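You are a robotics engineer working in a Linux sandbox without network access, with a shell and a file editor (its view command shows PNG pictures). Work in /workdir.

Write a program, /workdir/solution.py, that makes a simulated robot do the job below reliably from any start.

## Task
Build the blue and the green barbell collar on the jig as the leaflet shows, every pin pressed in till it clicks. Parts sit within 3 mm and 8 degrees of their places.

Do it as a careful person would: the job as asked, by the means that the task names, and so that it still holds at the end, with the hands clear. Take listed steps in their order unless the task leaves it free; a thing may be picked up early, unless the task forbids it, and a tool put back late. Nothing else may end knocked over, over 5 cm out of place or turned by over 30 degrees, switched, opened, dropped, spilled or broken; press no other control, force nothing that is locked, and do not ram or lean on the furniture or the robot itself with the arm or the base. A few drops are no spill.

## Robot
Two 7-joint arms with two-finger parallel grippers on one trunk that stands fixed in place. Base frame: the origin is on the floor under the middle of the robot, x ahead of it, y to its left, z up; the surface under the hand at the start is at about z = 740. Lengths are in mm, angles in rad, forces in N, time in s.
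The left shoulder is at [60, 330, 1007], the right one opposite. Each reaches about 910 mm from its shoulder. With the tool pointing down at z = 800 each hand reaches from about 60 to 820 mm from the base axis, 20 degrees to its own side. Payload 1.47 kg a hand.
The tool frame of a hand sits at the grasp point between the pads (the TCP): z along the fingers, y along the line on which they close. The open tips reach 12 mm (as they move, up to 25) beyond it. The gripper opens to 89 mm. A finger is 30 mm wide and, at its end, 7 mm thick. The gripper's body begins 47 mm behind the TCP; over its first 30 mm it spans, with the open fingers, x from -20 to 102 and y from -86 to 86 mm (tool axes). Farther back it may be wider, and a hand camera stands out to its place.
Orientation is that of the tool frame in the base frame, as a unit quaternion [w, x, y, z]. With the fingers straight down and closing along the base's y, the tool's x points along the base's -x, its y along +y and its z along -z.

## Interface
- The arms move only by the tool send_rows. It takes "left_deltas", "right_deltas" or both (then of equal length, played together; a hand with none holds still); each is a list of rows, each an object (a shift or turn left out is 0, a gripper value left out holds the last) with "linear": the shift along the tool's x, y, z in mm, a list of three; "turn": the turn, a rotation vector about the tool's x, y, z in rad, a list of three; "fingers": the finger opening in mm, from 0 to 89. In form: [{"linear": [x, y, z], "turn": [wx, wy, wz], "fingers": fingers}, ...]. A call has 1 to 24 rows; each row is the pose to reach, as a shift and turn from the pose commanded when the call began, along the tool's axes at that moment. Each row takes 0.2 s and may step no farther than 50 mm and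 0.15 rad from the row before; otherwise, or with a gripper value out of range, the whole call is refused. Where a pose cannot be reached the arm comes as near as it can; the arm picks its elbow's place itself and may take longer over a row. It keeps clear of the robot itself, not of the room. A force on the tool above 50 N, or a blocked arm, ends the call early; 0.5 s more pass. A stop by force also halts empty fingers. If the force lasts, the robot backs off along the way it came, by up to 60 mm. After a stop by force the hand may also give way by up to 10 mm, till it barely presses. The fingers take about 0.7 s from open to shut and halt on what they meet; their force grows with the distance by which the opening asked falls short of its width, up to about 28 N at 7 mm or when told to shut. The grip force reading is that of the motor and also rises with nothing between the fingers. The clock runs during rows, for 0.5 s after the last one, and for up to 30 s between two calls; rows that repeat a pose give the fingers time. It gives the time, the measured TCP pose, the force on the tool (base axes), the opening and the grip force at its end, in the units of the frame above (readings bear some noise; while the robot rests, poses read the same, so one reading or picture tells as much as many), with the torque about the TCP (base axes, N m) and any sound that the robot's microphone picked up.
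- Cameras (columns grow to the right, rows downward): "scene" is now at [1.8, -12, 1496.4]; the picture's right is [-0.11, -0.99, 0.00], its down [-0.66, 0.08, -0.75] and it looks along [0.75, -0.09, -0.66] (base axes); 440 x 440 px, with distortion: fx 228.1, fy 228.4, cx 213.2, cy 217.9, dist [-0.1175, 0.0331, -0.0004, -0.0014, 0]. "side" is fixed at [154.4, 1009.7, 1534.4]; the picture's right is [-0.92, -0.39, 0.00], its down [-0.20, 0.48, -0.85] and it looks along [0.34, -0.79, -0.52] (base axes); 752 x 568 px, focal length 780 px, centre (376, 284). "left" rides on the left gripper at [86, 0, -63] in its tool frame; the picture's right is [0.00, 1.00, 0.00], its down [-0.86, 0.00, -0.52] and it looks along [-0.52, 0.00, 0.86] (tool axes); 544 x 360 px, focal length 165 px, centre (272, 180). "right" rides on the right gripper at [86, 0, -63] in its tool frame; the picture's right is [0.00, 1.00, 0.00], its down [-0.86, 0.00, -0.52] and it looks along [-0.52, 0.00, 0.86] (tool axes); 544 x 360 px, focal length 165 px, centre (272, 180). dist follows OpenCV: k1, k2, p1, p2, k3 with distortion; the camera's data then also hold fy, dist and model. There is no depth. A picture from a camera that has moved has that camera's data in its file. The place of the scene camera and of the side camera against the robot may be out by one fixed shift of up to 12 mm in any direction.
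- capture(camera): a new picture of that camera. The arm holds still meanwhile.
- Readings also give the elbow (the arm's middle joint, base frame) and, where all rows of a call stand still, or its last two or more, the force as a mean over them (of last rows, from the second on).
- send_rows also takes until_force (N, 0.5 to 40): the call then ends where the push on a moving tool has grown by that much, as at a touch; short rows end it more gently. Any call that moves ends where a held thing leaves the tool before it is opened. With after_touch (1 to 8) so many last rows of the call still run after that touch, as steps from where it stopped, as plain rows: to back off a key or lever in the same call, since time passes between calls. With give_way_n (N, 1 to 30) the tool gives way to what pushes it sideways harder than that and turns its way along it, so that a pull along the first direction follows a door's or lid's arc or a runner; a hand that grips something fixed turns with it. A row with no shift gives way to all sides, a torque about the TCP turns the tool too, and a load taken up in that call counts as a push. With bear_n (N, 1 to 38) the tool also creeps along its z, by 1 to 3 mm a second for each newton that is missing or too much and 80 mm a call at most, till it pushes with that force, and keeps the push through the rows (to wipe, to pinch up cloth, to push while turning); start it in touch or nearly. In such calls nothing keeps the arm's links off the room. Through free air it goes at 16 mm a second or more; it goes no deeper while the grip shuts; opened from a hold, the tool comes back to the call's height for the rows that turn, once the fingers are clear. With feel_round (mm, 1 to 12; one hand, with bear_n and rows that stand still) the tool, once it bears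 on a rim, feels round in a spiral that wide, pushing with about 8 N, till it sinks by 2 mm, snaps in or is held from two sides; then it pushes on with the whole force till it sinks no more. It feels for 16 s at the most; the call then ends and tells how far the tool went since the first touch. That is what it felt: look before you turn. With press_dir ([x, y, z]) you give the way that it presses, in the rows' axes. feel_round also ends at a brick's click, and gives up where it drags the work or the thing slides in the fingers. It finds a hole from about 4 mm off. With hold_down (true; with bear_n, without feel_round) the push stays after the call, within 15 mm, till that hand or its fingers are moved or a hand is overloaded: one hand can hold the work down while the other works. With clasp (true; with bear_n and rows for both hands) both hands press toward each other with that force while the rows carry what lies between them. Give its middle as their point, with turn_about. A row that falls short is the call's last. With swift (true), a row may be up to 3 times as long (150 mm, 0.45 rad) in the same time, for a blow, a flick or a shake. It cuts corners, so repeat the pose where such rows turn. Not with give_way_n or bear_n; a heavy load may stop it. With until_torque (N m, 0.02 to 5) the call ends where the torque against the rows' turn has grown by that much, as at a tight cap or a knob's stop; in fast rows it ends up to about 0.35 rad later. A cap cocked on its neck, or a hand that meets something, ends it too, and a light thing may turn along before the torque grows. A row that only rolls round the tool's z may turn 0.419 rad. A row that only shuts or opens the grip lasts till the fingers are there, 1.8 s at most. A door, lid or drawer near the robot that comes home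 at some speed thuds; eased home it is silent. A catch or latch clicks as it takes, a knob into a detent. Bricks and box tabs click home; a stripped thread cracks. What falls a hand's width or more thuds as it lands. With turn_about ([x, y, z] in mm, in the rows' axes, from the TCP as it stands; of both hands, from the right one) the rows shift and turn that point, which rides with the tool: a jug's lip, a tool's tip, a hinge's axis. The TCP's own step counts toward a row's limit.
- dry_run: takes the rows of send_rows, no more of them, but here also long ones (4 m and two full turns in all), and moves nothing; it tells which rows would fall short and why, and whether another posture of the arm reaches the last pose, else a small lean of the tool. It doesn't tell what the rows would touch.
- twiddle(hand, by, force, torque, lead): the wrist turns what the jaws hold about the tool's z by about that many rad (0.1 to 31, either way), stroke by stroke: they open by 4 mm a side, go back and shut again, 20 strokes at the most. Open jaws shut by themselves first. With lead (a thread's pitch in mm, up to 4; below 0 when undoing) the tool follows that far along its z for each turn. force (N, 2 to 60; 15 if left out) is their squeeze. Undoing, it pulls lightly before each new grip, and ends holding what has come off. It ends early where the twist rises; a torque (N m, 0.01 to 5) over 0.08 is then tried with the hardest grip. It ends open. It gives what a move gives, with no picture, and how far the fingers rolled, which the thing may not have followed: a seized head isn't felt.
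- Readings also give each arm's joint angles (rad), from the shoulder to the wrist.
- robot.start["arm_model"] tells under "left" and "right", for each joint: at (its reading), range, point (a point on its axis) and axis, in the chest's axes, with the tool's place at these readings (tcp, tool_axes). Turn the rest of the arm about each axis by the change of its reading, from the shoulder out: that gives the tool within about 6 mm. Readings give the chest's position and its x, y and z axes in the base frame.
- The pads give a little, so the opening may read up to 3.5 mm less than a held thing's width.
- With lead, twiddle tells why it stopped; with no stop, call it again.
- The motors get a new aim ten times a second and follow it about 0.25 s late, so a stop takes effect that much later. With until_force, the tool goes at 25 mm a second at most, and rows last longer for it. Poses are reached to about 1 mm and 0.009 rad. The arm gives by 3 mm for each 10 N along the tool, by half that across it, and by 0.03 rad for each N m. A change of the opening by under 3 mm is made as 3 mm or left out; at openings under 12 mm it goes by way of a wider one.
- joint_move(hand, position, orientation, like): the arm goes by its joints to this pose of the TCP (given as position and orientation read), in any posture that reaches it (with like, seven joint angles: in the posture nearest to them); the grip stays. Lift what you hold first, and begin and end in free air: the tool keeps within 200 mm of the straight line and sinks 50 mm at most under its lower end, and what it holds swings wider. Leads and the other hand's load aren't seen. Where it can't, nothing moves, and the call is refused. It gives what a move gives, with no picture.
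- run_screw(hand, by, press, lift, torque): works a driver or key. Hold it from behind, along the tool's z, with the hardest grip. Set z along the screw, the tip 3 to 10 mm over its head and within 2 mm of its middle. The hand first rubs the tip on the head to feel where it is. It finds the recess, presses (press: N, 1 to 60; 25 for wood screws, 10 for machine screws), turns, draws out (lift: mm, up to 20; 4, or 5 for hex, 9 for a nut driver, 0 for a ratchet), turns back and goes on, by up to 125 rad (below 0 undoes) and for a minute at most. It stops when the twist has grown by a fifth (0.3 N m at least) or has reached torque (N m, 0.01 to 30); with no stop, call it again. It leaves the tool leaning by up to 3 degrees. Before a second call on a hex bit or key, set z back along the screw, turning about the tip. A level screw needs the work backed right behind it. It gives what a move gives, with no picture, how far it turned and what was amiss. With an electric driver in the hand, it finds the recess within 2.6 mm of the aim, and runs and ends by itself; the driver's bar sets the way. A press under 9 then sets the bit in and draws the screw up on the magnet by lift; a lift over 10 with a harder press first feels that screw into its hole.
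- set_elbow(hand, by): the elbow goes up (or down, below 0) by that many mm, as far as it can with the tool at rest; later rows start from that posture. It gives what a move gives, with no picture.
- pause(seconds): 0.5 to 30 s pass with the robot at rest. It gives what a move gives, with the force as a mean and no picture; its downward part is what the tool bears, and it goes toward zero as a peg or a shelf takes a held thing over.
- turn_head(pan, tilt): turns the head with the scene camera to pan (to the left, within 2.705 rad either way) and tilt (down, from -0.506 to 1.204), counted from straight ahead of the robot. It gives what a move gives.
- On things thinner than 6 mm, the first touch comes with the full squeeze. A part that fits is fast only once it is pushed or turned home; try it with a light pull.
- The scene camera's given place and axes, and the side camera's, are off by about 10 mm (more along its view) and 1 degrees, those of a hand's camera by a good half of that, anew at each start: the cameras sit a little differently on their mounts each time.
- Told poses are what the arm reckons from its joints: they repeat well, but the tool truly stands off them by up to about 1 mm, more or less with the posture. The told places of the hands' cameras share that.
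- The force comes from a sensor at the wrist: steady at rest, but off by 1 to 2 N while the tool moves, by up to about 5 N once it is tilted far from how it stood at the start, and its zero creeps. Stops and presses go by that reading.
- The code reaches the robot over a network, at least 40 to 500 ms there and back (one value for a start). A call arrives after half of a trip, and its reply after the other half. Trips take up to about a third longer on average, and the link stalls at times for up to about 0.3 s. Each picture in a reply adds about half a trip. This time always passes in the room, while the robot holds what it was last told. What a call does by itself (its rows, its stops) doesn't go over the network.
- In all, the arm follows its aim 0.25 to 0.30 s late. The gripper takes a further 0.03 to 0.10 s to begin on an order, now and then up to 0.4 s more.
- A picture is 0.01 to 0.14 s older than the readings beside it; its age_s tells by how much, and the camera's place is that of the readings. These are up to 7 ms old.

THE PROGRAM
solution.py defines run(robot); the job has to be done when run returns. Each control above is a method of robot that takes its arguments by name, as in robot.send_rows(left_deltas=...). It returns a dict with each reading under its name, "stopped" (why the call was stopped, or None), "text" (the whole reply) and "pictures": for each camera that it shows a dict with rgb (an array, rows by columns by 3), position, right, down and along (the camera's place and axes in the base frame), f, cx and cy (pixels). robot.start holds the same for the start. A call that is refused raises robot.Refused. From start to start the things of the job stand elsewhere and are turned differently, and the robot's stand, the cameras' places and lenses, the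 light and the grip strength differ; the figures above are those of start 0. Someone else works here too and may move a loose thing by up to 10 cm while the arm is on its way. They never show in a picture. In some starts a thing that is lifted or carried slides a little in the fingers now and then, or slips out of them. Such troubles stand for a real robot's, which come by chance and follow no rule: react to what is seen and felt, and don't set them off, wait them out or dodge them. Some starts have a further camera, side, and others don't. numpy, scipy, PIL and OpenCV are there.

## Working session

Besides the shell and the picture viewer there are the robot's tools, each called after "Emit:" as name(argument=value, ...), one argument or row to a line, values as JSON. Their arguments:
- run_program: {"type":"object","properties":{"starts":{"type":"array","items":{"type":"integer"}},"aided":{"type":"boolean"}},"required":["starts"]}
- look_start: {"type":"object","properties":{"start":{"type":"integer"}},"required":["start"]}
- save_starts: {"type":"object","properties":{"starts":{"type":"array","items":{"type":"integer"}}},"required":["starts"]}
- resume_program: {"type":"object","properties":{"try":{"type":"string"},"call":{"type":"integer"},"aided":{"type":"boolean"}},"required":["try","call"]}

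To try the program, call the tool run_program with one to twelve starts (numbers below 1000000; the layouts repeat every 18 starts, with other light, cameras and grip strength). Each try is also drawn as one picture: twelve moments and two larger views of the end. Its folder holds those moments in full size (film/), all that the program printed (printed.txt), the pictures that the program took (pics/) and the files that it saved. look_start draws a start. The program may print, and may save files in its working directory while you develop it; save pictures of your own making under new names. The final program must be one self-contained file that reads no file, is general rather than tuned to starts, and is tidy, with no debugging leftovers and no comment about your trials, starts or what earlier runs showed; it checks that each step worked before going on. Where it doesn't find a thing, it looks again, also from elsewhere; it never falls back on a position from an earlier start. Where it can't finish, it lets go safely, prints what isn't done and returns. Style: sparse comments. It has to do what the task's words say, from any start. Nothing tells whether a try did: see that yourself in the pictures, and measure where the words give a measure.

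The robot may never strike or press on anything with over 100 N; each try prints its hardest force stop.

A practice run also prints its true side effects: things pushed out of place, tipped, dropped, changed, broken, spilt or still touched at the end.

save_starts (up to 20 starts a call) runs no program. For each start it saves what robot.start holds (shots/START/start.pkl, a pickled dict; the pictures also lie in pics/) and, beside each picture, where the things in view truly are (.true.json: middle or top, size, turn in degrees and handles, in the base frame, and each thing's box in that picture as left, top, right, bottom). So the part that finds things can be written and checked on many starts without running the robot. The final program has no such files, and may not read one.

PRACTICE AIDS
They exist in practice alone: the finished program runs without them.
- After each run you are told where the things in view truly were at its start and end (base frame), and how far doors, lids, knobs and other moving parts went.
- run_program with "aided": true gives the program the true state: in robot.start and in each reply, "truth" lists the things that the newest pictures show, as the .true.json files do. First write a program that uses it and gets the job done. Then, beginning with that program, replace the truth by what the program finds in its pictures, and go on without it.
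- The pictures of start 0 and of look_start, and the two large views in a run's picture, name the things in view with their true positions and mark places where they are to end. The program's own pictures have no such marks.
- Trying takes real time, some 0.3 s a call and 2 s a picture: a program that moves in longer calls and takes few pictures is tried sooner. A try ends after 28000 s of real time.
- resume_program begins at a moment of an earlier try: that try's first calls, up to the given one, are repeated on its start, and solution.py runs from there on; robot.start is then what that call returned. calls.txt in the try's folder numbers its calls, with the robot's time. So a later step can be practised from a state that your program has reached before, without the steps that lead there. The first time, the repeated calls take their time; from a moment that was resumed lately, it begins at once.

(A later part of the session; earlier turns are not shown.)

```bash
cd /workdir && cat src/a_geo.py src/b_shapes.py
```

```text
"""Builds the blue and the green barbell collar on the jig, in the leaflet's order.

Lengths are in mm, angles in rad unless called degrees, poses are 4 x 4 matrices in the base frame.
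"""
import contextlib
import functools
import itertools
from collections import defaultdict, namedtuple

import cv2
import numpy as np
from scipy.spatial import ConvexHull
from scipy.spatial.transform import Rotation

X, Y, Z = np.eye(3)
inv, norm, rad = np.linalg.inv, np.linalg.norm, np.radians


class Setback(Exception):
    """A step did not work out, but may be tried again."""


class OutOfReach(Setback):
    """The arm cannot get to a pose."""


class Deadlock(Exception):
    """The job cannot go on."""


# ---------------------------------------------------------------- poses

def frame(axes, place):
    pose = np.eye(4)
    pose[:3, :3], pose[:3, 3] = axes, place
    return pose


def shift(place):
    return frame(np.eye(3), place)


def turn(vector):
    return frame(cv2.Rodrigues(np.array(vector, float))[0], 0)


def flat(x, y, z, yaw):
    return shift((x, y, z)) @ turn(yaw * Z)


def about(point, motion):
    """Shifts by motion[:3] and turns by motion[3:] about the point."""
    return shift(point + motion[:3]) @ turn(motion[3:]) @ shift(-point)


def turn_of(pose):
    return Rotation.from_matrix(pose[:3, :3]).as_rotvec()


def moved(pose, points):
    return points @ pose[:3, :3].T + pose[:3, 3]


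def unit(vectors):
    return vectors / (norm(vectors, axis=-1, keepdims=True) + 1e-9)


def wrap(angle):
    return (angle + np.pi) % (2 * np.pi) - np.pi


def swing(start, end):
    """The least turn that takes one direction to another."""
    axis = np.cross(start, end)
    if norm(axis) < 1e-6:
        axis = 1e-9 * X
    return axis / norm(axis) * np.arctan2(norm(axis), start @ end)


def lattice(*spans):
    return np.stack(np.meshgrid(*spans, indexing='ij'), -1).reshape(-1, len(spans)).astype(float)


def round_kernel(radius):
    return cv2.getStructuringElement(cv2.MORPH_ELLIPSE, (2 * radius + 1, 2 * radius + 1))


def directions(count):
    """That many unit vectors, spread evenly."""
    z, angle = np.linspace(-1, 1, count), 2.39996 * np.arange(count)
    return np.c_[np.sqrt(1 - z * z) * np.cos(angle), np.sqrt(1 - z * z) * np.sin(angle), z]


DOWN, SPHERE = turn(np.pi * Y), directions(1500)


# ---------------------------------------------------------------- shapes

def polar(radius, degrees):
    return radius * np.stack([np.cos(rad(degrees)), np.sin(rad(degrees))], -1)


def bearing(vector):
    return np.degrees(np.arctan2(vector[1], vector[0]))


def arc(centre, radius, start, end, count):
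    return centre + polar(radius, np.linspace(start, end, count))


def disc(centre, radius):
    return arc(centre, radius, 0, 360, 49 if radius > 15 else 25)[:-1]


def box(x0, x1, y0, y1):
    return np.array([(x0, y0), (x1, y0), (x1, y1), (x0, y1)], float)


def spun(outline, degrees):
    return np.array(outline, float) @ turn(rad(degrees) * Z)[:2, :2].T


def capsule(start, end, radius):
    way = bearing(np.subtract(end, start))
    return np.vstack([arc(end, radius, way - 90, way + 90, 9), arc(start, radius, way + 90, way + 270, 9)])


def prism(outline, low, high, top=None):
    """The lower and the upper rim of an upright prism or frustum, anticlockwise."""
    way = 1 if cv2.contourArea(np.float32(outline), True) > 0 else -1
    return tuple(np.c_[rim[::way], np.full(len(rim), z)]
                 for rim, z in ((outline, low), (outline if top is None else top, high)))


class Solid:
    """A shape made of prisms, with marks (outlines of holes) on their upper faces."""
    CELL = 0.3

    def __init__(self, prisms, marks=(), step=1.5, grain=1.2):
        corners = np.vstack([rim for rims in prisms for rim in rims])
        self.low, self.high = corners.min(0), corners.max(0)
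        self.levels = np.unique(corners[:, 2])
        width, depth = ((self.high - self.low)[:2] / self.CELL).astype(int) + 5
        self.slabs = np.zeros((len(self.levels) + 1, depth, width), np.uint8)
        for rims in prisms:
            slim = min(rims, key=lambda rim: np.ptp(rim[:, 0]))
            outline = np.int32(np.round(((slim - self.low)[:, :2] / self.CELL + 2) * 16))
            for k in np.nonzero((self.levels > rims[0][0, 2]) & (self.levels <= rims[1][0, 2]))[0]:
                cv2.fillPoly(self.slabs[k], [outline], 1, shift=4)
        cells = lattice(*[np.linspace(a + .1, b - .1, int((b - a) / grain) + 2) for a, b in zip(self.low, self.high)])
        cells = cells[self.holds(cells)]
        buried = np.all([self.holds(cells + way * grain) for way in (X, Y, Z, -X, -Y, -Z)], 0)
        self.middle, self.skin = cells.mean(0), cells[~buried]
        self.radius = norm(corners - self.middle, axis=1).max()
        self.hull = corners[ConvexHull(corners).vertices]
        edges = [edge for rims in prisms for edge in self.prism_edges(*rims, step)]
        for outline, z in marks:
            points, runs, _ = self.along_rim(prism(outline, z, z)[0], step)
            edges.append((points, runs, 0 * runs + Z, 0 * runs + Z, np.ones(len(runs), bool)))
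        self.points, self.runs, self.face_a, self.face_b, self.sharp = map(np.concatenate, zip(*edges))

    def holds(self, points):
        cell = np.rint((points[..., :2] - self.low[:2]) / self.CELL + 2).astype(int)
        return self.slabs[np.searchsorted(self.levels, points[..., 2]), cell[..., 1].clip(0, self.slabs.shape[1] - 1),
                          cell[..., 0].clip(0, self.slabs.shape[2] - 1)] > 0

    @staticmethod
    def along_rim(rim, step):
        sides = np.roll(rim, -1, 0) - rim
        ends = np.r_[0, np.cumsum(norm(sides, axis=1))]
        count = max(12, int(ends[-1] / step))
        way = (np.arange(count) + .5) / count * ends[-1]
        side = np.searchsorted(ends, way) - 1
        runs = unit(sides[side])
        return rim[side] + runs * (way - ends[side])[:, None], runs, side

    def prism_edges(self, low, top, step):
        """Points on the exposed convex edges, each with its direction, its two faces' normals and its sharpness."""
        sides = unit(np.roll(low, -1, 0) - low)
        faces = unit(np.cross(sides, top - low))
        for rim, up in ((low, -Z), (top, Z)):
            points, runs, side = self.along_rim(rim, step)
            aside = .7 * (np.cross(runs, Z) - up)
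            free = ~self.holds(points + aside) & ~self.holds(points - aside)
            yield points[free], runs[free], faces[side][free], 0 * runs[free] + up, free[free]
        count = int((top - low)[0, 2] / step)
        corner = np.repeat(np.nonzero(np.cross(np.roll(sides, 1, 0), sides)[:, 2] > 0)[0], count)
        share = (np.arange(len(corner)) % max(count, 1) + .5) / max(count, 1)
        runs, before, after = (top - low)[corner], faces[corner - 1], faces[corner]
        points = low[corner] + runs * share[:, None]
        free = ~self.holds(points + .7 * before) & ~self.holds(points + .7 * after)
        yield points[free], unit(runs[free]), before[free], after[free], np.sum(before * after, 1)[free] < .6

    def rests(self):
        """The ways in which it can lie on the level 0, the usual one first."""
        planes, poses = ConvexHull(self.hull).equations, []
        heights = -planes[:, 3] - planes[:, :3] @ self.middle
        for k in np.argsort(heights + 99 * (planes[:, 2] > -.99)):
            down = planes[k, :3]
            foot = self.middle + down * heights[k]
            if (planes[:, :3] @ foot + planes[:, 3]).max() < .02 and all(pose[2, :3] @ down > -.93 for pose in poses):
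                poses.append(shift(-planes[k, 3] * Z) @ turn(swing(down, -Z)))
        return poses

    def settle(self, downs):
        """The directions of gravity at which it comes to rest when it is let go at these."""
        arms = self.hull - self.middle
        for step in np.linspace(.06, .005, 70):
            lowest = arms[(downs @ arms.T).argmax(1)]
            downs = unit(downs - step * unit(lowest - downs * np.sum(lowest * downs, 1, keepdims=True)))
        return downs

    def edges_from(self, eye):
        """Creases and outlines that face the eye, and points just clear of them."""
        front_a, front_b = (np.sum(face * (eye - self.points), 1) > 0 for face in (self.face_a, self.face_b))
        keep = (front_a != front_b) | (self.sharp & front_a)
        points = self.points[keep]
        return points, self.runs[keep], points + .7 * unit(self.face_a[keep] + self.face_b[keep])


# Collar parts share one frame: its origin is the foot of the jig's boss, x points right and y away.
BORE, RIM, HALF, TOP = 29.05, 38.86, 19.5, 39.5
KNUCKLES = polar(41.93, np.array([150, 30]))
POST, EYE = np.array([-16.75, -46]), np.array([16.75, -46])
HANDLE = np.array([(-26.3, -45.5), (-36, -38.8), (-47.8, -25), (-57.25, -18.2)])
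SLOTS = {'hinge jaw': 90, 'catch jaw': 206.8, 'lever jaw': 333.2}
BOSS_TOP, PLATE, PITCH = 19.5, 10, 46
PIN_LENGTH, HEAD, PAD_HEIGHT = 42, 9, 40


def jaw_wall(start, end, slot, cuts=()):
    """Outline of a jaw's wall between two bearings, cut back around the given knuckles."""
    rays = arc(0, 1, start, end, 100)
    outer = np.full(len(rays), RIM)
    for knuckle in cuts:
        depth = (rays @ knuckle) ** 2 - knuckle @ knuckle + 9.3 ** 2
        outer = np.where(depth > 0, np.minimum(outer, rays @ knuckle - np.sqrt(abs(depth))), outer)
    groove = [(10.56, 27.06), (10.56, 29.07), (4.82, 29.07), (6.62, 33.98)]
    groove = spun([(-x, y) for x, y in groove] + groove[::-1], slot - 90)
    return np.vstack([rays * outer[:, None], arc(0, BORE, end, slot + 21.3, 14)[:-1], groove,
                      arc(0, BORE, slot - 21.3, start, 14)[1:]])


def hinge_jaw():
    walls = [prism(jaw_wall(31.2, 148.8, 90), 0, HALF), prism(jaw_wall(31.2, 148.8, 90, KNUCKLES), HALF, TOP)]
    return Solid(walls + [prism(disc(k, 8.4), 0, HALF) for k in KNUCKLES], [(disc(k, 3.1), HALF) for k in KNUCKLES])


def side_jaw(with_post):
    mirror = np.array([1 if with_post else -1, 1])
    lug = np.vstack([arc(POST, 8.4, 160.3, 340.3, 13), POST + spun([(-14, 8.9), (-14, -8.9)], 250.3)])
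    span = (151.2, 264.8, SLOTS['catch jaw'])
    prisms = [prism(jaw_wall(*span, KNUCKLES[:1]) * mirror, 0, 20.4), prism(jaw_wall(*span) * mirror, 20.4, TOP),
              prism(disc(KNUCKLES[0] * mirror, 8.4), 20.4, TOP), prism(lug * mirror, 0, 19.3)]
    marks = [(disc(KNUCKLES[0] * mirror, 3.1), TOP)]
    if with_post:
        prisms += [prism(disc(POST, 4.05), 19.3, 35.9), prism(disc(POST, 4.05), 35.9, 37.7, disc(POST, 2.6))]
    else:
        marks.append((disc(EYE, 3.1), 19.3))
    return Solid(prisms, marks)


def locking_lever():
    notch = np.vstack([arc(POST, 9.5, 119.5, 423.5, 30), arc(POST, 4.45, 1.5, -178.5, 12)]) - (0, .9)
    bars = [capsule(EYE, (-7.9, -50.35), 4.57)] + [capsule(a, b, 4.56) for a, b in zip(HANDLE, HANDLE[1:])]
    return Solid([prism(outline, 0, HALF) for outline in [disc(EYE, 8.5), notch] + bars], [(disc(EYE, 3.05), HALF)])


def hinge_pin():
    """The origin lies under the head."""
    tip = HEAD - PIN_LENGTH
    return Solid([prism(disc(0, 5.9), 0, HEAD), prism(disc(0, 2.85), tip + 4, 0),
                  prism(disc(0, 1.4), tip, tip + 4, disc(0, 2.85))], step=1.0, grain=0.8)


def rubber_pad():
    """The origin lies at the foot of the plate's back, y points to the dovetail."""
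    prisms = []
    for full, slim in ((box(-10, 10, -3, 0), box(-7.8, 7.8, -3, 0)),
                       (np.array([(-4.3, 0), (4.3, 0), (6, 5), (-6, 5)]),
                        np.array([(-2.6, 0), (2.6, 0), (4, 4.5), (-4, 4.5)]))):
        prisms += [prism(slim, 0, 2.2, full), prism(full, 2.2, 37.8), prism(full, 37.8, PAD_HEIGHT, slim)]
    return Solid(prisms, step=1.2, grain=0.9)


def jig_plate():
    prisms = [prism(box(-140, 140, -78, 62), -9.4, -1.2)]
    for boss in ((-70, 0), (70, 0)):
        prisms += [prism(disc(boss, 25.05), -1.2, 17.3), prism(disc(boss, 25.05), 17.3, BOSS_TOP, disc(boss, 23.1))]
    return Solid(prisms, [(disc(screw, 3.55), .5) for screw in lattice((-131, 131), (-69, 53))], 3, 2)


def pad_rack():
    holes = [(disc(((k - 2.5) * PITCH, 48.2), 3.6), 34.9) for k in range(6)]
    return Solid([prism(box(-138, 138, -13.7, 34.3), 0, 15.9), prism(box(-138, 138, 34.3, 62.1), 0, 34.9)], holes, 3, 2)


def leaflet_board(height):
    """The leaflet up to that height, with the frames printed in its lowest row."""
    frames = [box(-203, 0, 10, 97), box(0, 203, 10, 97), box(32, 170, 14, 82)]
    return Solid([prism(box(-212, 212, 3, height), -3, 0)], [(outline, 0) for outline in frames], 6, 3)


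SOLIDS = {'jig': jig_plate(), 'rack': pad_rack(), 'leaflet': leaflet_board(308), 'leaflet row': leaflet_board(97),
          'hinge jaw': hinge_jaw(), 'catch jaw': side_jaw(True), 'lever jaw': side_jaw(False),
          'lever': locking_lever(), 'pin': hinge_pin(), 'pad': rubber_pad()}


class Thing:
    def __init__(self, kind, colour, pose):
        self.kind, self.colour, self.pose, self.solid = kind, colour, pose, SOLIDS[kind]

    @property
    def middle(self):
        return moved(self.pose, self.solid.middle)

    def offset(self, pose):
        """How far any part of it is from where it would be in that pose."""
        return norm(moved(self.pose, self.solid.hull) - moved(pose, self.solid.hull), axis=1).max()

    def overlap(self, others):
        """The share of its skin that lies within the other things."""
        skin = moved(self.pose, self.solid.skin)
        return sum(other.solid.holds(moved(inv(other.pose), skin)).mean() for other in others if other is not self)
```

```bash
cd /workdir && cat src/c_vision.py
```

```text
# ---------------------------------------------------------------- pictures

CAMERA = frame(np.array([(0, 1, 0), (-.85586, 0, -.51721), (-.51721, 0, .85586)]).T, (86.15, 0, -62.7))
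FINGER_PROFILE = ([(-.6, 1), (8.5, 1), (8.5, -19), (-.6, -19)], [(-.6, -17), (15, -17), (19, -41), (-.6, -41)],
                  [(2, -38), (22, -36), (40, -58), (42, -75), (2, -55)])
RAY = np.r_[0:10:.7, 10:130:1.6]


def fingertip(gap):
    """How far the fingertips reach beyond the TCP."""
    return np.sqrt(55 ** 2 - (35.465 - (89 - gap) / 2) ** 2) - 29.84


def square(centre, half, cell):
    """A level grid of points, with rows along x and columns along y."""
    steps = np.arange(-int(half / cell), int(half / cell) + 1) * cell
    return centre + lattice(steps, steps, [0]).reshape(len(steps), -1, 3)


def indices(pixels):
    return tuple(np.int32(np.round(pixels[:, ::-1])).T)


class View:
    """A picture from a hand camera. 'slip' corrects the place that the arm reckoned."""

    def __init__(self, arm, picture, gap):
        left, _, right = np.linalg.svd(np.array([picture[axis] for axis in ('right', 'down', 'along')]).T)
        self.told = frame(left @ right, picture['position']) @ inv(CAMERA)
        self.arm, self.gap, self.slip = arm, gap, np.zeros(3)
        self.focal, self.centre = picture['f'], np.array([picture['cx'], picture['cy']]) - .5
        self.image = cv2.GaussianBlur(np.float32(picture['rgb']), (0, 0), .6)
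        self.size = np.array(self.image.shape[1::-1])
        self.maps, self.masked = {}, (None, None)

    @property
    def tool(self):
        return shift(self.slip + self.arm.offset) @ self.told

    @property
    def camera(self):
        return self.tool @ self.arm.mount

    def pixels(self, points):
        return self.centre + self.focal * points[..., :2] / np.maximum(points[..., 2:], 1)

    def project(self, points):
        return self.pixels(moved(inv(self.camera), points))

    def shows(self, pixels, border=2):
        return ((pixels > border) & (pixels < self.size - 1 - border)).all(-1)

    def ray_to(self, pixel, level):
        """The point at that height which the pixel shows."""
        camera = self.camera
        ray = camera[:3, :3] @ np.r_[pixel - self.centre, self.focal]
        return camera[:3, 3] + ray * (level - camera[2, 3]) / min(ray[2], -1)

    def sees(self, points, hidden=None):
        """The share of the points that lie in the picture, and neither behind the gripper nor in the hidden part."""
        pixels = self.project(points)
        free = self.gripper_mask() == 0 if hidden is None else (self.gripper_mask() | hidden) == 0
        return free[indices(pixels[self.shows(pixels)])].sum() / len(points)

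    def stamp(self, clouds):
        mask = np.zeros(self.image.shape[:2], np.uint8)
        for pixels in map(self.project, clouds):
            mask[indices(pixels[self.shows(pixels, -.4)])] = 1
        return mask

    def cover(self, things, margin):
        """The pixels that the things take up."""
        mask = self.stamp(moved(thing.pose, thing.solid.skin) for thing in things)
        return cv2.dilate(cv2.morphologyEx(mask, cv2.MORPH_CLOSE, round_kernel(3)), round_kernel(margin))

    def clutter(self, things, bases, margin):
        """The pixels that the things take up, but of the bases among them only those on their edges."""
        edges = self.stamp(moved(base.pose, self.trace(base, [], 0)[0]) for base in bases)
        return self.cover([thing for thing in things if thing not in bases], margin) | cv2.dilate(edges, round_kernel(2))

    def taken(self, things):
        """The pixels that show the gripper or, by their place and colour, one of the things."""
        mask = self.gripper_mask() > 0
        for colour in {thing.colour for thing in things} - {'grey'}:
            place = self.cover([thing for thing in things if thing.colour == colour], 2) > 0
            mask |= place & (colour in ('motley', 'steel') or self.material(colour) > .3)
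        return mask

    def gripper_mask(self):
        if self.masked[0] is self.arm.mount:
            return self.masked[1]
        mask, tip, half = np.zeros(self.image.shape[:2], np.uint8), fingertip(self.gap), self.gap / 2
        blocks = [lattice((-38, 39), (-55, 55), (-53, -75))]
        for side in (-1, 1):
            links = [[(half + y, tip + z) for y, z in outline] for outline in FINGER_PROFILE]
            links.append([(half + 2, tip - 42), (half + 40, tip - 58), (48, -88), (10, -76)])
            blocks += [np.array([(x, side * y, z) for x in (-wide, wide) for y, z in link])
                       for link, wide in zip(links, (17, 17, 20, 21))]
        for block in blocks:
            outline = self.pixels(moved(inv(self.arm.mount), block)).clip(-3000, 3000)
            cv2.fillConvexPoly(mask, cv2.convexHull(np.int32(np.round(outline))), 1)
        self.masked = self.arm.mount, mask
        return mask

    def in_sight(self, points, things, border):
        """The indices of the points that neither the gripper nor the things hide."""
        eye, pixels = self.camera[:3, 3], self.project(points)
        keep = np.nonzero(self.shows(pixels, border))[0]
        keep = keep[(self.gripper_mask()[indices(pixels[keep])] == 0) | (moved(inv(self.tool), points[keep])[:, 0] > 18)]
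        for thing in dict.fromkeys(things):
            start, towards = points[keep], unit(eye - points[keep])
            along = np.sum((thing.middle - start) * towards, 1).clip(0, RAY[-1])
            near = norm(start + towards * along[:, None] - thing.middle, axis=1) < thing.solid.radius
            rays = start[near, None] + towards[near, None] * RAY[:, None]
            near[near] = thing.solid.holds(moved(inv(thing.pose), rays)).any(1)
            keep = keep[~near]
        return keep

    def trace(self, thing, others, border):
        """The thing's edge points (in its own frame) that the camera can see, their pixels and the normals there."""
        points, runs, clear = thing.solid.edges_from(moved(inv(thing.pose), self.camera[:3, 3]))
        keep = self.in_sight(moved(thing.pose, clear), [thing] + others, border)
        pixels, ahead = (self.project(moved(thing.pose, points[keep] + step * runs[keep])) for step in (0, .1))
        return points[keep], pixels, unit(ahead - pixels)[:, ::-1] * (1, -1)

    def sample(self, thing, others, colour):
        """How much each pixel in which the thing should show looks like that material."""
        points = moved(thing.pose, thing.solid.skin[::2])
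        points = points + 1.5 * unit(self.camera[:3, 3] - points)
        pixels = self.project(points[self.in_sight(points, [thing] + others, 2)])
        return self.material(colour)[indices(np.unique(np.round(pixels), axis=0))]

    def find_steps(self, pixels, normals, reach):
        """How far along each normal the picture has an edge, and a weight for its contrast."""
        way = np.arange(-reach - 1, reach + 1.01, .5)
        line = pixels[:, None] + normals[:, None] * way[:, None]
        aside = .7 * normals[:, None, ::-1] * (1, -1)
        profile = sum(cv2.remap(self.image, np.float32(line + s * aside), None, cv2.INTER_CUBIC) for s in (-1, 1)) / 2
        slope = norm(profile[:, 2:] - profile[:, :-2], axis=2)
        before, here, after, way = slope[:, :-2], slope[:, 1:-1], slope[:, 2:], way[2:-2]
        score = np.where((here > before) & (here >= after), here ** .6 * np.exp(-(way / reach) ** 2), 0)
        best = np.arange(len(score)), score.argmax(1)
        before, here, after = before[best], here[best], after[best]
        offset = way[best[1]] + .25 * (before - after) / np.minimum(before - 2 * here + after, -1e-6)
        found = (score[best] > 0) & (here > 2)
        return np.where(found, offset, reach), np.where(found, np.minimum(here / 12, 1), 0)

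    def material(self, colour):
        """For each pixel, from 0 to 1, how much it looks like that material."""
        if not self.maps:
            pixels = self.image[self.gripper_mask() == 0][::7]
            light = pixels.mean(1)
            grey = pixels[(np.ptp(pixels, axis=1) < .4 * light) & (light >= np.percentile(light, 60))]
            white = np.median(grey if len(grey) > 100 else pixels, 0) + 1
            red, green, blue = cv2.split(np.float32(self.image / white))

            def over(a, b, low, high):
                return (((a - b) / (a + b + .06) - low) / (high - low)).clip(0, 1)
            maps = {'blue': over(blue, red, .08, .17) * over(blue, green, .03, .08),
                    'green': over(green, red, .06, .13) * over(green, blue, .02, .06),
                    'red': over(red, green, .09, .18) * over(blue - .25 * green, green - .25 * red, -.06, 0),
                    'wood': over(red, blue, .08, .18) * over(green, blue, .02, .07) * over(green, red, -.3, -.22)}
            plain, bright = 1 - sum(maps.values()).clip(0, 1), np.maximum(np.maximum(red, green), blue)
            maps['black'] = plain * over(1, bright, .44, .53)
            light = np.uint8(self.image.mean(2).clip(0, 255))
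            level = np.float32(cv2.medianBlur(light, 27))
            maps['steel'] = plain * (cv2.GaussianBlur(abs(light - level), (0, 0), 1) / (level + 30) / .06 - .4).clip(0, 1)
            self.maps = {name: np.uint8(255 * like) for name, like in maps.items()}
        return self.maps[colour] / np.float32(255)

    def resample(self, image, cells):
        """What an image shows at a grid of points, and which of them show."""
        pixels = np.float32(self.project(cells).clip(-9, 9999))
        known = cv2.remap(1 - self.gripper_mask(), pixels, None, cv2.INTER_NEAREST)
        return cv2.remap(image, pixels, None, cv2.INTER_LINEAR), known


def adjust(put, spread, pairs, scene, reaches):
    """Fits the numbers that put() applies, with their expected spread, so that each (view, thing) pair's
    edges lie on the picture's. Returns the share of edge points that agree, and their count."""
    numbers, prior = np.zeros(len(spread)), np.array(spread, float) ** -2
    share = count = 0
    for reach in reaches:
        put(numbers)
        found = []
        for view, thing in pairs:
            points, pixels, normals = view.trace(thing, scene, reach + 3)
            if len(points) > 3:
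                found.append((view, thing, points, pixels, normals) + view.find_steps(pixels, normals, reach))
        if not found:
            return 0, 0
        offsets, weights = (np.concatenate([item[k] for item in found]) for k in (5, 6))
        slopes = np.zeros((len(offsets), len(numbers)))
        for k, probe in enumerate(np.eye(len(numbers)) * 1e-4):
            put(numbers + probe)
            slopes[:, k] = np.concatenate([np.sum((view.project(moved(thing.pose, points)) - pixels) * normals, 1)
                                           for view, thing, points, pixels, normals, _, _ in found]) / 1e-4
        step = 0 * numbers
        for width in np.array([3, 3, 2, 1, 1, 1]) * max(.3, .15 * reach):
            weighted = slopes.T * weights / (1 + ((offsets - slopes @ step) / width) ** 2)
            step = np.linalg.solve(weighted @ slopes + np.diag(prior), weighted @ offsets - prior * numbers)
        numbers += step
        share, count = np.mean((abs(offsets - slopes @ step) < .7) & (weights > 0)), len(offsets)
    put(numbers)
    return share, count


def fit_pose(thing, views, scene, reaches, spread):
    """Moves the thing onto its edges in the views, by shifts and turns that have this spread."""
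    start, middle = thing.pose, thing.middle

    def put(motion):
        thing.pose = about(middle, motion) @ start
    return adjust(put, spread, [(view, thing) for view in views], scene, reaches)


def support(thing, views, scene):
    """The share of the thing's visible edge points that lie on a clear edge in the views, and their count."""
    hits = [np.zeros(0)]
    for view in views:
        points, pixels, normals = view.trace(thing, scene, 5)
        if len(points):
            offsets, weights = view.find_steps(pixels, normals, 2)
            hits.append(weights * (abs(offsets) < .8))
    hits = np.concatenate(hits)
    return hits.sum() / max(len(hits), 20), len(hits)


def grain(pin, views):
    """Near 1 where the pictures are as even along the pin's shank as turned steel is."""
    strip, change = lattice(np.arange(-26, -2.9, .5), np.arange(-3.5, 3.6, .5)).reshape(-1, 15, 2), np.zeros(2)
    for view in views:
        axes = np.array([pin.pose[:3, 2], unit(np.cross(pin.pose[:3, 2], view.camera[:3, 3] - pin.middle))])
        light, _ = view.resample(np.log(view.image.mean(2) + 10), pin.pose[:3, 3] + strip @ axes)
        change += [np.mean(np.diff(light, axis=axis) ** 2) for axis in (0, 1)]
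    return (change[1] - change[0]) / (change.sum() + 1e-9)


def cast(eye, points, spot, cell):
    """Where the rays from the eye through the points meet the spot's level, in cells from the spot."""
    hits = eye + (points - eye) * ((eye[2] - spot[2]) / np.maximum(eye[2] - points[:, 2], 20))[:, None]
    return (hits - spot)[:, :2] / cell


def scatter(cells, values, size):
    grid = np.zeros((2 * size + 1, 2 * size + 1) + values.shape[1:], np.float32)
    keep = (abs(cells) < size).all(1)
    np.add.at(grid, tuple(np.int32(np.round(cells[keep] + size)).T), values[keep])
    return grid


def doubled(vectors):
    """Directions with their angle doubled, so that opposite ones agree."""
    x, y = np.moveaxis(unit(vectors), -1, 0)
    return np.stack([x * x - y * y, 2 * x * y], -1)


class OutlineCue:
    """Matches a shape's outline with the patches of one material, heeding nothing of the other things."""

    def __init__(self, colour, views, others):
        self.images = {view: np.float32((2 * view.material(colour) - 1) * ~view.taken(others)) for view in views}

    def ground(self, view, cells):
        return view.resample(self.images[view], cells)[0]

    def stencil(self, eye, solid, pose, spot, cell, limit):
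        cells = cast(eye, moved(pose, solid.skin), spot, cell)
        size = min(limit, int(abs(cells).max()) + 5)
        inside = np.zeros((2 * size + 1, 2 * size + 1), np.uint8)
        inside[tuple(np.int32(np.round(cells.clip(-size, size) + size)).T)] = 1
        inside = cv2.morphologyEx(inside, cv2.MORPH_CLOSE, round_kernel(1))
        around = cv2.dilate(inside, round_kernel(3)) - inside
        return np.float32(inside / inside.sum() - around / max(around.sum(), 1)) / 2


class EdgeCue:
    """Matches the directions of a shape's edges with those in the picture."""

    def slopes(self, view, cells):
        light, known = view.resample(np.log(view.image.mean(2) + 10), cells)
        return np.dstack([cv2.Sobel(light, -1, 0, 1), cv2.Sobel(light, -1, 1, 0)]) / 8, known

    def ground(self, view, cells):
        slope, known = self.slopes(view, cells)
        weight = np.tanh(norm(slope, axis=2) / .03) ** 2 * cv2.erode(known, round_kernel(2))
        return cv2.GaussianBlur(np.float32(doubled(slope) * weight[..., None]), (0, 0), .7)

    def stencil(self, eye, solid, pose, spot, cell, limit):
        points, runs, _ = solid.edges_from(moved(inv(pose), eye))
        cells = cast(eye, moved(pose, points), spot, cell)
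        ways = cast(eye, moved(pose, points + .1 * runs), spot, cell) - cells
        return scatter(cells, -doubled(ways) / len(cells), min(limit, int(abs(cells).max()) + 2))


class DetailCue(EdgeCue):
    """Matches the edges of a small thing, heeding neither soft shadows nor the edges of the other things."""

    def __init__(self, views, others, bases):
        self.free = {view: 1 - view.clutter(others, bases, 0) for view in views}

    def slopes(self, view, cells):
        slope, known = super().slopes(view, cells)
        known &= view.resample(self.free[view], cells)[0]
        return slope - cv2.GaussianBlur(slope * known[..., None], (0, 0), 3), known

    def ground(self, view, cells):
        directions = super().ground(view, cells)
        return directions - cv2.GaussianBlur(directions, (0, 0), 7)


def match(views, cue, solid, stances, centre, leeway, cell=2.0):
    """Slides the solid in each stance over the ground near the centre: (score, pose), the best first."""
    results, grounds = [], {}
    slack, limit = int(leeway / cell), int(2 * solid.radius / cell) + 6
    for stance in stances:
        middle = moved(stance, solid.middle)
        spot = np.r_[centre[:2], round(middle[2])]
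        if spot[2] not in grounds:
            grounds[spot[2]] = [cue.ground(view, square(spot, (slack + limit + .5) * cell, cell)) for view in views]
        pose, scores = shift((spot - middle) * (1, 1, 0)) @ stance, 0
        for view, ground in zip(views, grounds[spot[2]]):
            stencil = cue.stencil(view.camera[:3, 3], solid, pose, spot, cell, limit)
            window = slice(limit - len(stencil) // 2, 2 * slack + limit + len(stencil) // 2 + 1)
            scores = scores + cv2.matchTemplate(ground[window, window], stencil, cv2.TM_CCORR) / len(views)
        best = np.array(np.unravel_index(scores.argmax(), scores.shape))
        results.append((float(scores.max()), shift(np.r_[(best - slack) * cell, 0]) @ pose))
    return sorted(results, key=lambda result: -result[0])
```

```bash
cd /workdir && cat src/d_arm.py src/e_room.py
```

```text
# ---------------------------------------------------------------- arms

def stance_of(pose):
    """Splits a tool pose into its place, its lean from straight down and its yaw."""
    lean = swing(-Z, pose[:3, 2])
    upright = turn(-lean) @ pose @ DOWN
    return np.r_[pose[:3, 3], lean[:2], np.arctan2(upright[1, 0], upright[0, 0])]


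def pose_of(stance):
    return shift(stance[:3]) @ turn((stance[3], stance[4], 0)) @ turn(stance[5] * Z) @ DOWN


def steps_between(start, end, stride=45, twist=.14):
    """Stances from after the start to the end, no farther apart than a row may step."""
    way = end - start
    count = int(max(norm(way[:3]) / stride, (norm(way[3:5]) + abs(way[5])) / twist)) + 1
    return [start + way * k / count for k in range(1, count + 1)]


def row(start, pose):
    step = inv(start) @ pose
    return {'linear': step[:3, 3].tolist(), 'turn': turn_of(step).tolist()}


class Link:
    """The robot and its latest readings."""

    def __init__(self, robot):
        self.robot, self.readings, self.clicks = robot, robot.start, 0

    def call(self, control, **arguments):
        try:
            self.readings = getattr(self.robot, control)(**arguments)
        except self.robot.Refused as refusal:
            raise Setback(f'{control} was refused: {refusal}') from None
        self.clicks += any(sound in str(self.readings.get('heard')) for sound in ('snap', 'click'))
        return self.readings


class Arm:
    def __init__(self, link, side):
        self.link, self.side, self.sign = link, side, 1 if side == 'left' else -1
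        start = link.robot.start
        self.shoulder = (np.array(start['chest position'])
                         + np.array(start['arm_model'][side]['point'][1]) @ np.array(start['chest axes']))
        self.waiting = flat(300, self.sign * 560, 1020, self.sign * rad(90)) @ DOWN
        self.mount, self.offset, self.bias, self.skews = CAMERA, np.zeros(3), np.zeros(3), []
        self.load, self.held, self.width = None, None, 0

    def read(self, name):
        return np.array(self.link.readings[f'{self.side}_{name}'], float)

    @property
    def gap(self):
        return float(self.read('finger_gap'))

    @property
    def waits(self):
        return norm((self.pose - self.waiting)[:3, 3]) < 40

    @property
    def holds(self):
        return self.load is not None and abs(self.gap - self.width) < 3

    @property
    def pose(self):
        w, x, y, z = self.read('orientation')
        return frame(Rotation.from_quat((x, y, z, w)).as_matrix(), self.read('position') + self.bias + self.offset)

    def wrist(self, pose):
        """With the elbow up, roughly: where the sixth joint lies, how far the seventh is turned, and how far the wrist
        is from being straight or bent backwards."""
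        back = pose[:3, 3] - 247 * pose[:3, 2]
        out = unit((back - self.shoulder) * (1, 1, 0))
        line = back - 70 * out - self.shoulder
        slope = np.arctan2(line[2], line @ out) - np.arccos(np.clip((norm(line) ** 2 + 34600) / (702 * norm(line)), -1, 1))
        forearm, side = out * np.cos(slope + .45) + Z * np.sin(slope + .45), np.array([-out[1], out[0], 0])
        x, y, _ = -forearm @ pose[:3, :3]
        bend = np.hypot(pose[:3, 2] @ side, max(0, pose[:3, 2] @ np.cross(side, forearm)))
        return back + 76 * unit(pose[:3, :2] @ (x, y)), wrap(self.sign * np.arctan2(y, x) - np.pi), bend

    def stretch(self, pose):
        return norm(self.wrist(pose)[0] - self.shoulder)

    def strain(self, pose):
        """A cost that grows near the ends of the arm's reach and of the wrist's turn."""
        joint, roll, bend = self.wrist(pose)
        stretch = norm(joint - self.shoulder)
        if not 230 < stretch < 643 or abs(roll) > 2.95 or bend < .33:
            return np.inf
        return max(0, stretch - 610) / 25 + max(0, 300 - stretch) / 40 + 2 * max(0, abs(roll) - 2.4) + 8 * max(0, .6 - bend)

    def wound(self, start, roll, pose):
        """The pose as a stance, with the yaw that keeps the wrist within its turn on the way there."""
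        end = stance_of(pose)
        end[5] = start[5] + wrap(end[5] - start[5])
        for share in np.linspace(0, 1, 7):
            roll += wrap(self.wrist(pose_of(start + (end - start) * share))[1] - roll)
        end[5] += self.sign * (wrap(roll) - roll)
        return end

    def stances(self, poses):
        """The present stance and those of the poses."""
        chain, roll = [stance_of(self.pose)], self.read('joint angles')[6]
        for pose in poses:
            chain.append(self.wound(chain[-1], roll, pose))
            roll = self.wrist(pose)[1]
        return chain

    def reaches(self, chain):
        """Whether the arm, as it stands, could follow the chain of stances."""
        legs = [(a, b) for a, b in zip(chain, chain[1:]) if norm(b - a) > 1e-3]
        for twist in (.5, .8, 1.2, 2):
            poses = [pose_of(step) for a, b in legs for step in steps_between(a, b, 900, twist)]
            if len(poses) <= 24:
                break
        rows, last = [row(self.pose, pose) for pose in poses], 0 * X
        for step in rows:
            turns = step['turn'] - np.outer((0, 2 * np.pi), unit(np.array(step['turn'])))
            last = turns[norm(turns - last, axis=1).argmin()]
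            step['turn'] = last.tolist()
        try:
            answer = self.link.robot.dry_run(**{f'{self.side}_deltas': rows})
        except self.link.robot.Refused as refusal:
            LOG('dry run refused', refusal)
            return True
        if answer.get(f'{self.side} hand would fall short'): LOG('   dry', len(poses), self.read('joint angles'), answer['text'][:250])
        return not answer.get(f'{self.side} hand would fall short')

    def run(self, chain, fingers=None, rest=0, stride=45, **options):
        """Moves through a chain of stances. Returns whether it ended at the force that the options ask for."""
        poses = [pose_of(step) for a, b in zip(chain, chain[1:]) for step in steps_between(a, b, stride)]
        poses += poses[-1:] * rest
        aim, grip = pose_of(chain[0]), {} if fingers is None else {'fingers': float(np.clip(fingers, 0, 89))}
        while poses:
            batch, poses = poses[:22], poses[22:]
            rows = {f'{self.side}_deltas': [{**row(aim, pose), **grip} for pose in batch]}
            reply, aim = self.link.call('send_rows', **rows, **options), batch[-1]
            if 'as was asked' in str(reply['stopped']):
                return True
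            if reply['stopped']:
                raise Setback(reply['stopped'])
            miss = inv(aim) @ self.pose
            if 'out of reach' in reply['text'] and max(norm(miss[:3, 3]), 60 * norm(turn_of(miss))) > (2 if options else 12):
                raise OutOfReach(f'the {self.side} arm fell short')
        return False

    def move(self, pose, fingers=None, rest=0, stride=45):
        self.run(self.stances([pose]), fingers, rest, stride)

    def settle(self, pose, within=.3):
        """Moves to a pose nearby and corrects what the arm misses it by."""
        for _ in range(4):
            if self.run(self.stances([pose]), rest=1, stride=5, until_force=4):
                raise Setback('the hand met something')
            miss = inv(pose) @ self.pose
            if norm(miss[:3, 3]) < within and norm(turn_of(miss)) < within / 50:
                return
        if norm(miss[:3, 3]) > 2.5:
            raise OutOfReach(f'the {self.side} arm fell short')

    def feel(self, way, force, stride=5):
        """Shifts the tool till it meets that force. Returns how far it stayed from the end of the way."""
        end = shift(way) @ self.pose
        self.run(self.stances([end]), stride=stride, until_force=force)
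        return float((end - self.pose)[:3, 3] @ unit(way))

    def press(self, depth, force):
        """Pushes straight down till it clicks, at most that far and that hard, and backs off. Returns how far it got.

        Under load the arm creeps sideways and would drag the work along, so each short step steers against that."""
        start, zero, clicks = self.pose[:3, 3], self.read('force'), self.link.clicks
        asked = gone = load = np.zeros(3)
        while self.link.clicks == clicks and load[2] < force and -gone[2] < depth and -asked[2] < depth + 1.5 * force:
            step = np.r_[(.15 * load - .6 * gone)[:2].clip(-1.5, 1.5), -2.2]
            self.move(shift(step) @ self.pose, rest=2)
            asked, gone, load = asked + step, self.pose[:3, 3] - start, self.read('force') - zero
            LOG('  push', gone, load, self.link.clicks - clicks)
        self.move(shift(gone - asked + 2 * Z) @ self.pose, stride=6)
        return -gone[2]

    def grip(self, opening):
        self.link.call('send_rows', **{f'{self.side}_deltas': [{'fingers': float(np.clip(opening, 0, 89))}] * 2})
        return self.gap

    def unfold(self):
        """Goes to the waiting place by the joints, which leaves the elbow up."""
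        x, y, z, w = Rotation.from_matrix(self.waiting[:3, :3]).as_quat()
        self.link.call('joint_move', hand=self.side, position=self.waiting[:3, 3].tolist(), orientation=[w, x, y, z],
                       like=[-.15, -.35, 0, 2.3, 0, 1.2, -1.9])

    def look(self):
        view = View(self, self.link.robot.capture(camera=self.side)['pictures'][self.side], self.gap)
        self.skews.append(view.told[:3, 3] - self.read('position'))
        self.trust(view)
        return view

    def trust(self, view):
        """Reckons the tool's place from now on as the view does."""
        self.bias = np.median(self.skews, 0) + view.slip


# ---------------------------------------------------------------- room to move

RING = np.c_[np.vstack([(0, 0), polar(1, np.arange(0, 360, 45))]), np.zeros(9)]
BODY = np.vstack([lattice(*[np.linspace(a, b, int((b - a) / 14) + 2) for a, b in block]) for block in (
    ((-38, 38), (-55, 55), (-160, -53)), ((38, 102), (-50, 50), (-95, -47)),
    ((-90, -38), (-35, 35), (-170, -110)), ((-48, 48), (-48, 48), (-290, -160)))])
BODY = BODY[np.unique(np.r_[ConvexHull(BODY).vertices, np.nonzero(BODY[:, 2] > -70)[0], np.arange(0, len(BODY), 3)])]
FINGER = lattice(np.linspace(-16, 16, 11), (0, .5, 1), np.r_[0:20:3, 20:76:7])


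def finger_points(gap):
    wide, share, back = FINGER.T
    points = np.c_[wide, gap / 2 + share * np.interp(back, (0, 36, 58, 75), (7, 21.5, 40, 42)), fingertip(gap) - back]
    return np.vstack([points, points * (1, -1, 1)])


class Relief:
    """The heights of the table and of the things on it, on a 1 mm grid."""
    CORNER, SIZE = np.array([100, -850]), np.array([1100, 1700])

    def __init__(self, ground, things):
        heights = ground.copy()
        for thing in things:
            points = moved(thing.pose, np.vstack([thing.solid.skin, thing.solid.points]))
            np.maximum.at(heights, self.cells(points), np.float32(points[:, 2]))
        self.fine = cv2.morphologyEx(heights, cv2.MORPH_CLOSE, np.ones((5, 5), np.uint8))
        self.coarse = cv2.dilate(self.fine, np.ones((17, 17), np.uint8))

    def cells(self, points):
        cells = np.rint(points[..., :2] - self.CORNER).astype(int).clip(0, self.SIZE - 1)
        return cells[..., 0], cells[..., 1]

    def above(self, points, margin=None):
        """How high the points are above what is under them, or within the margin of that."""
        if margin is None:
            return float((points[:, 2] - self.coarse[self.cells(points)]).min())
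        return float((points[:, 2] - self.fine[self.cells(points + margin * RING[:, None])]).min())

    def room(self, pose, gap):
        """How far the fingers keep from things as they come down to the pose; below 0 if the hand does not fit."""
        body, fingers, room = moved(pose, BODY), moved(pose, finger_points(gap)), -1
        for margin in (0, 1, 2, 3, 4.5, 6):
            if self.above(fingers, margin) < 0:
                break
            room = margin
        if room < 0 or self.above(body) > 6:
            return room
        return 0 if self.above(body, 4) > 3 else -1

    def route(self, arm, chain, points, floor):
        """Stances from the first to the last of the chain that keep the points above the floor and clear of things."""
        start, end = chain
        routes = []
        for back in (0, 40, 90, 150, 220):
            drawn = [np.r_[min(stance[0], max(start[0], end[0]) - back), stance[1:]] for stance in chain]
            ends = [start] + drawn * bool(back) + [end]
            steps = [start] + [step for a, b in zip(ends, ends[1:]) for step in steps_between(a, b, 12)]
            clouds = [moved(pose_of(step), points) for step in steps]
            level = max(step[2] + 10 - min(self.above(cloud), cloud[:, 2].min() - floor) for step, cloud in zip(steps, clouds))
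            raised = [np.r_[step[:2], max(step[2], level), step[3:]] for step in ends]
            path = [step for a, b in zip(raised, raised[1:]) for step in steps_between(a, b)]
            stiff = sum(arm.stretch(pose_of(step)) > 646 or arm.stretch(pose_of(step)) < 200 for step in path)
            routes.append((level + .3 * back + 40 * stiff, back, raised))
            if level < min(start[2], end[2]) + 10 and not stiff:
                break
        return [start] + min(routes)[2] + [end]


def gaze(target, distance, yaw, pitch):
    """A tool pose whose camera has the target in clear view, ahead of the fingers."""
    slant = np.interp(distance, (110, 170), (.08, .35))
    sight = CAMERA[:3, 3] + distance * np.array([-np.sin(slant), 0, np.cos(slant)])
    return shift(target) @ turn(yaw * Z) @ DOWN @ turn(pitch * Y) @ shift(-sight)
```

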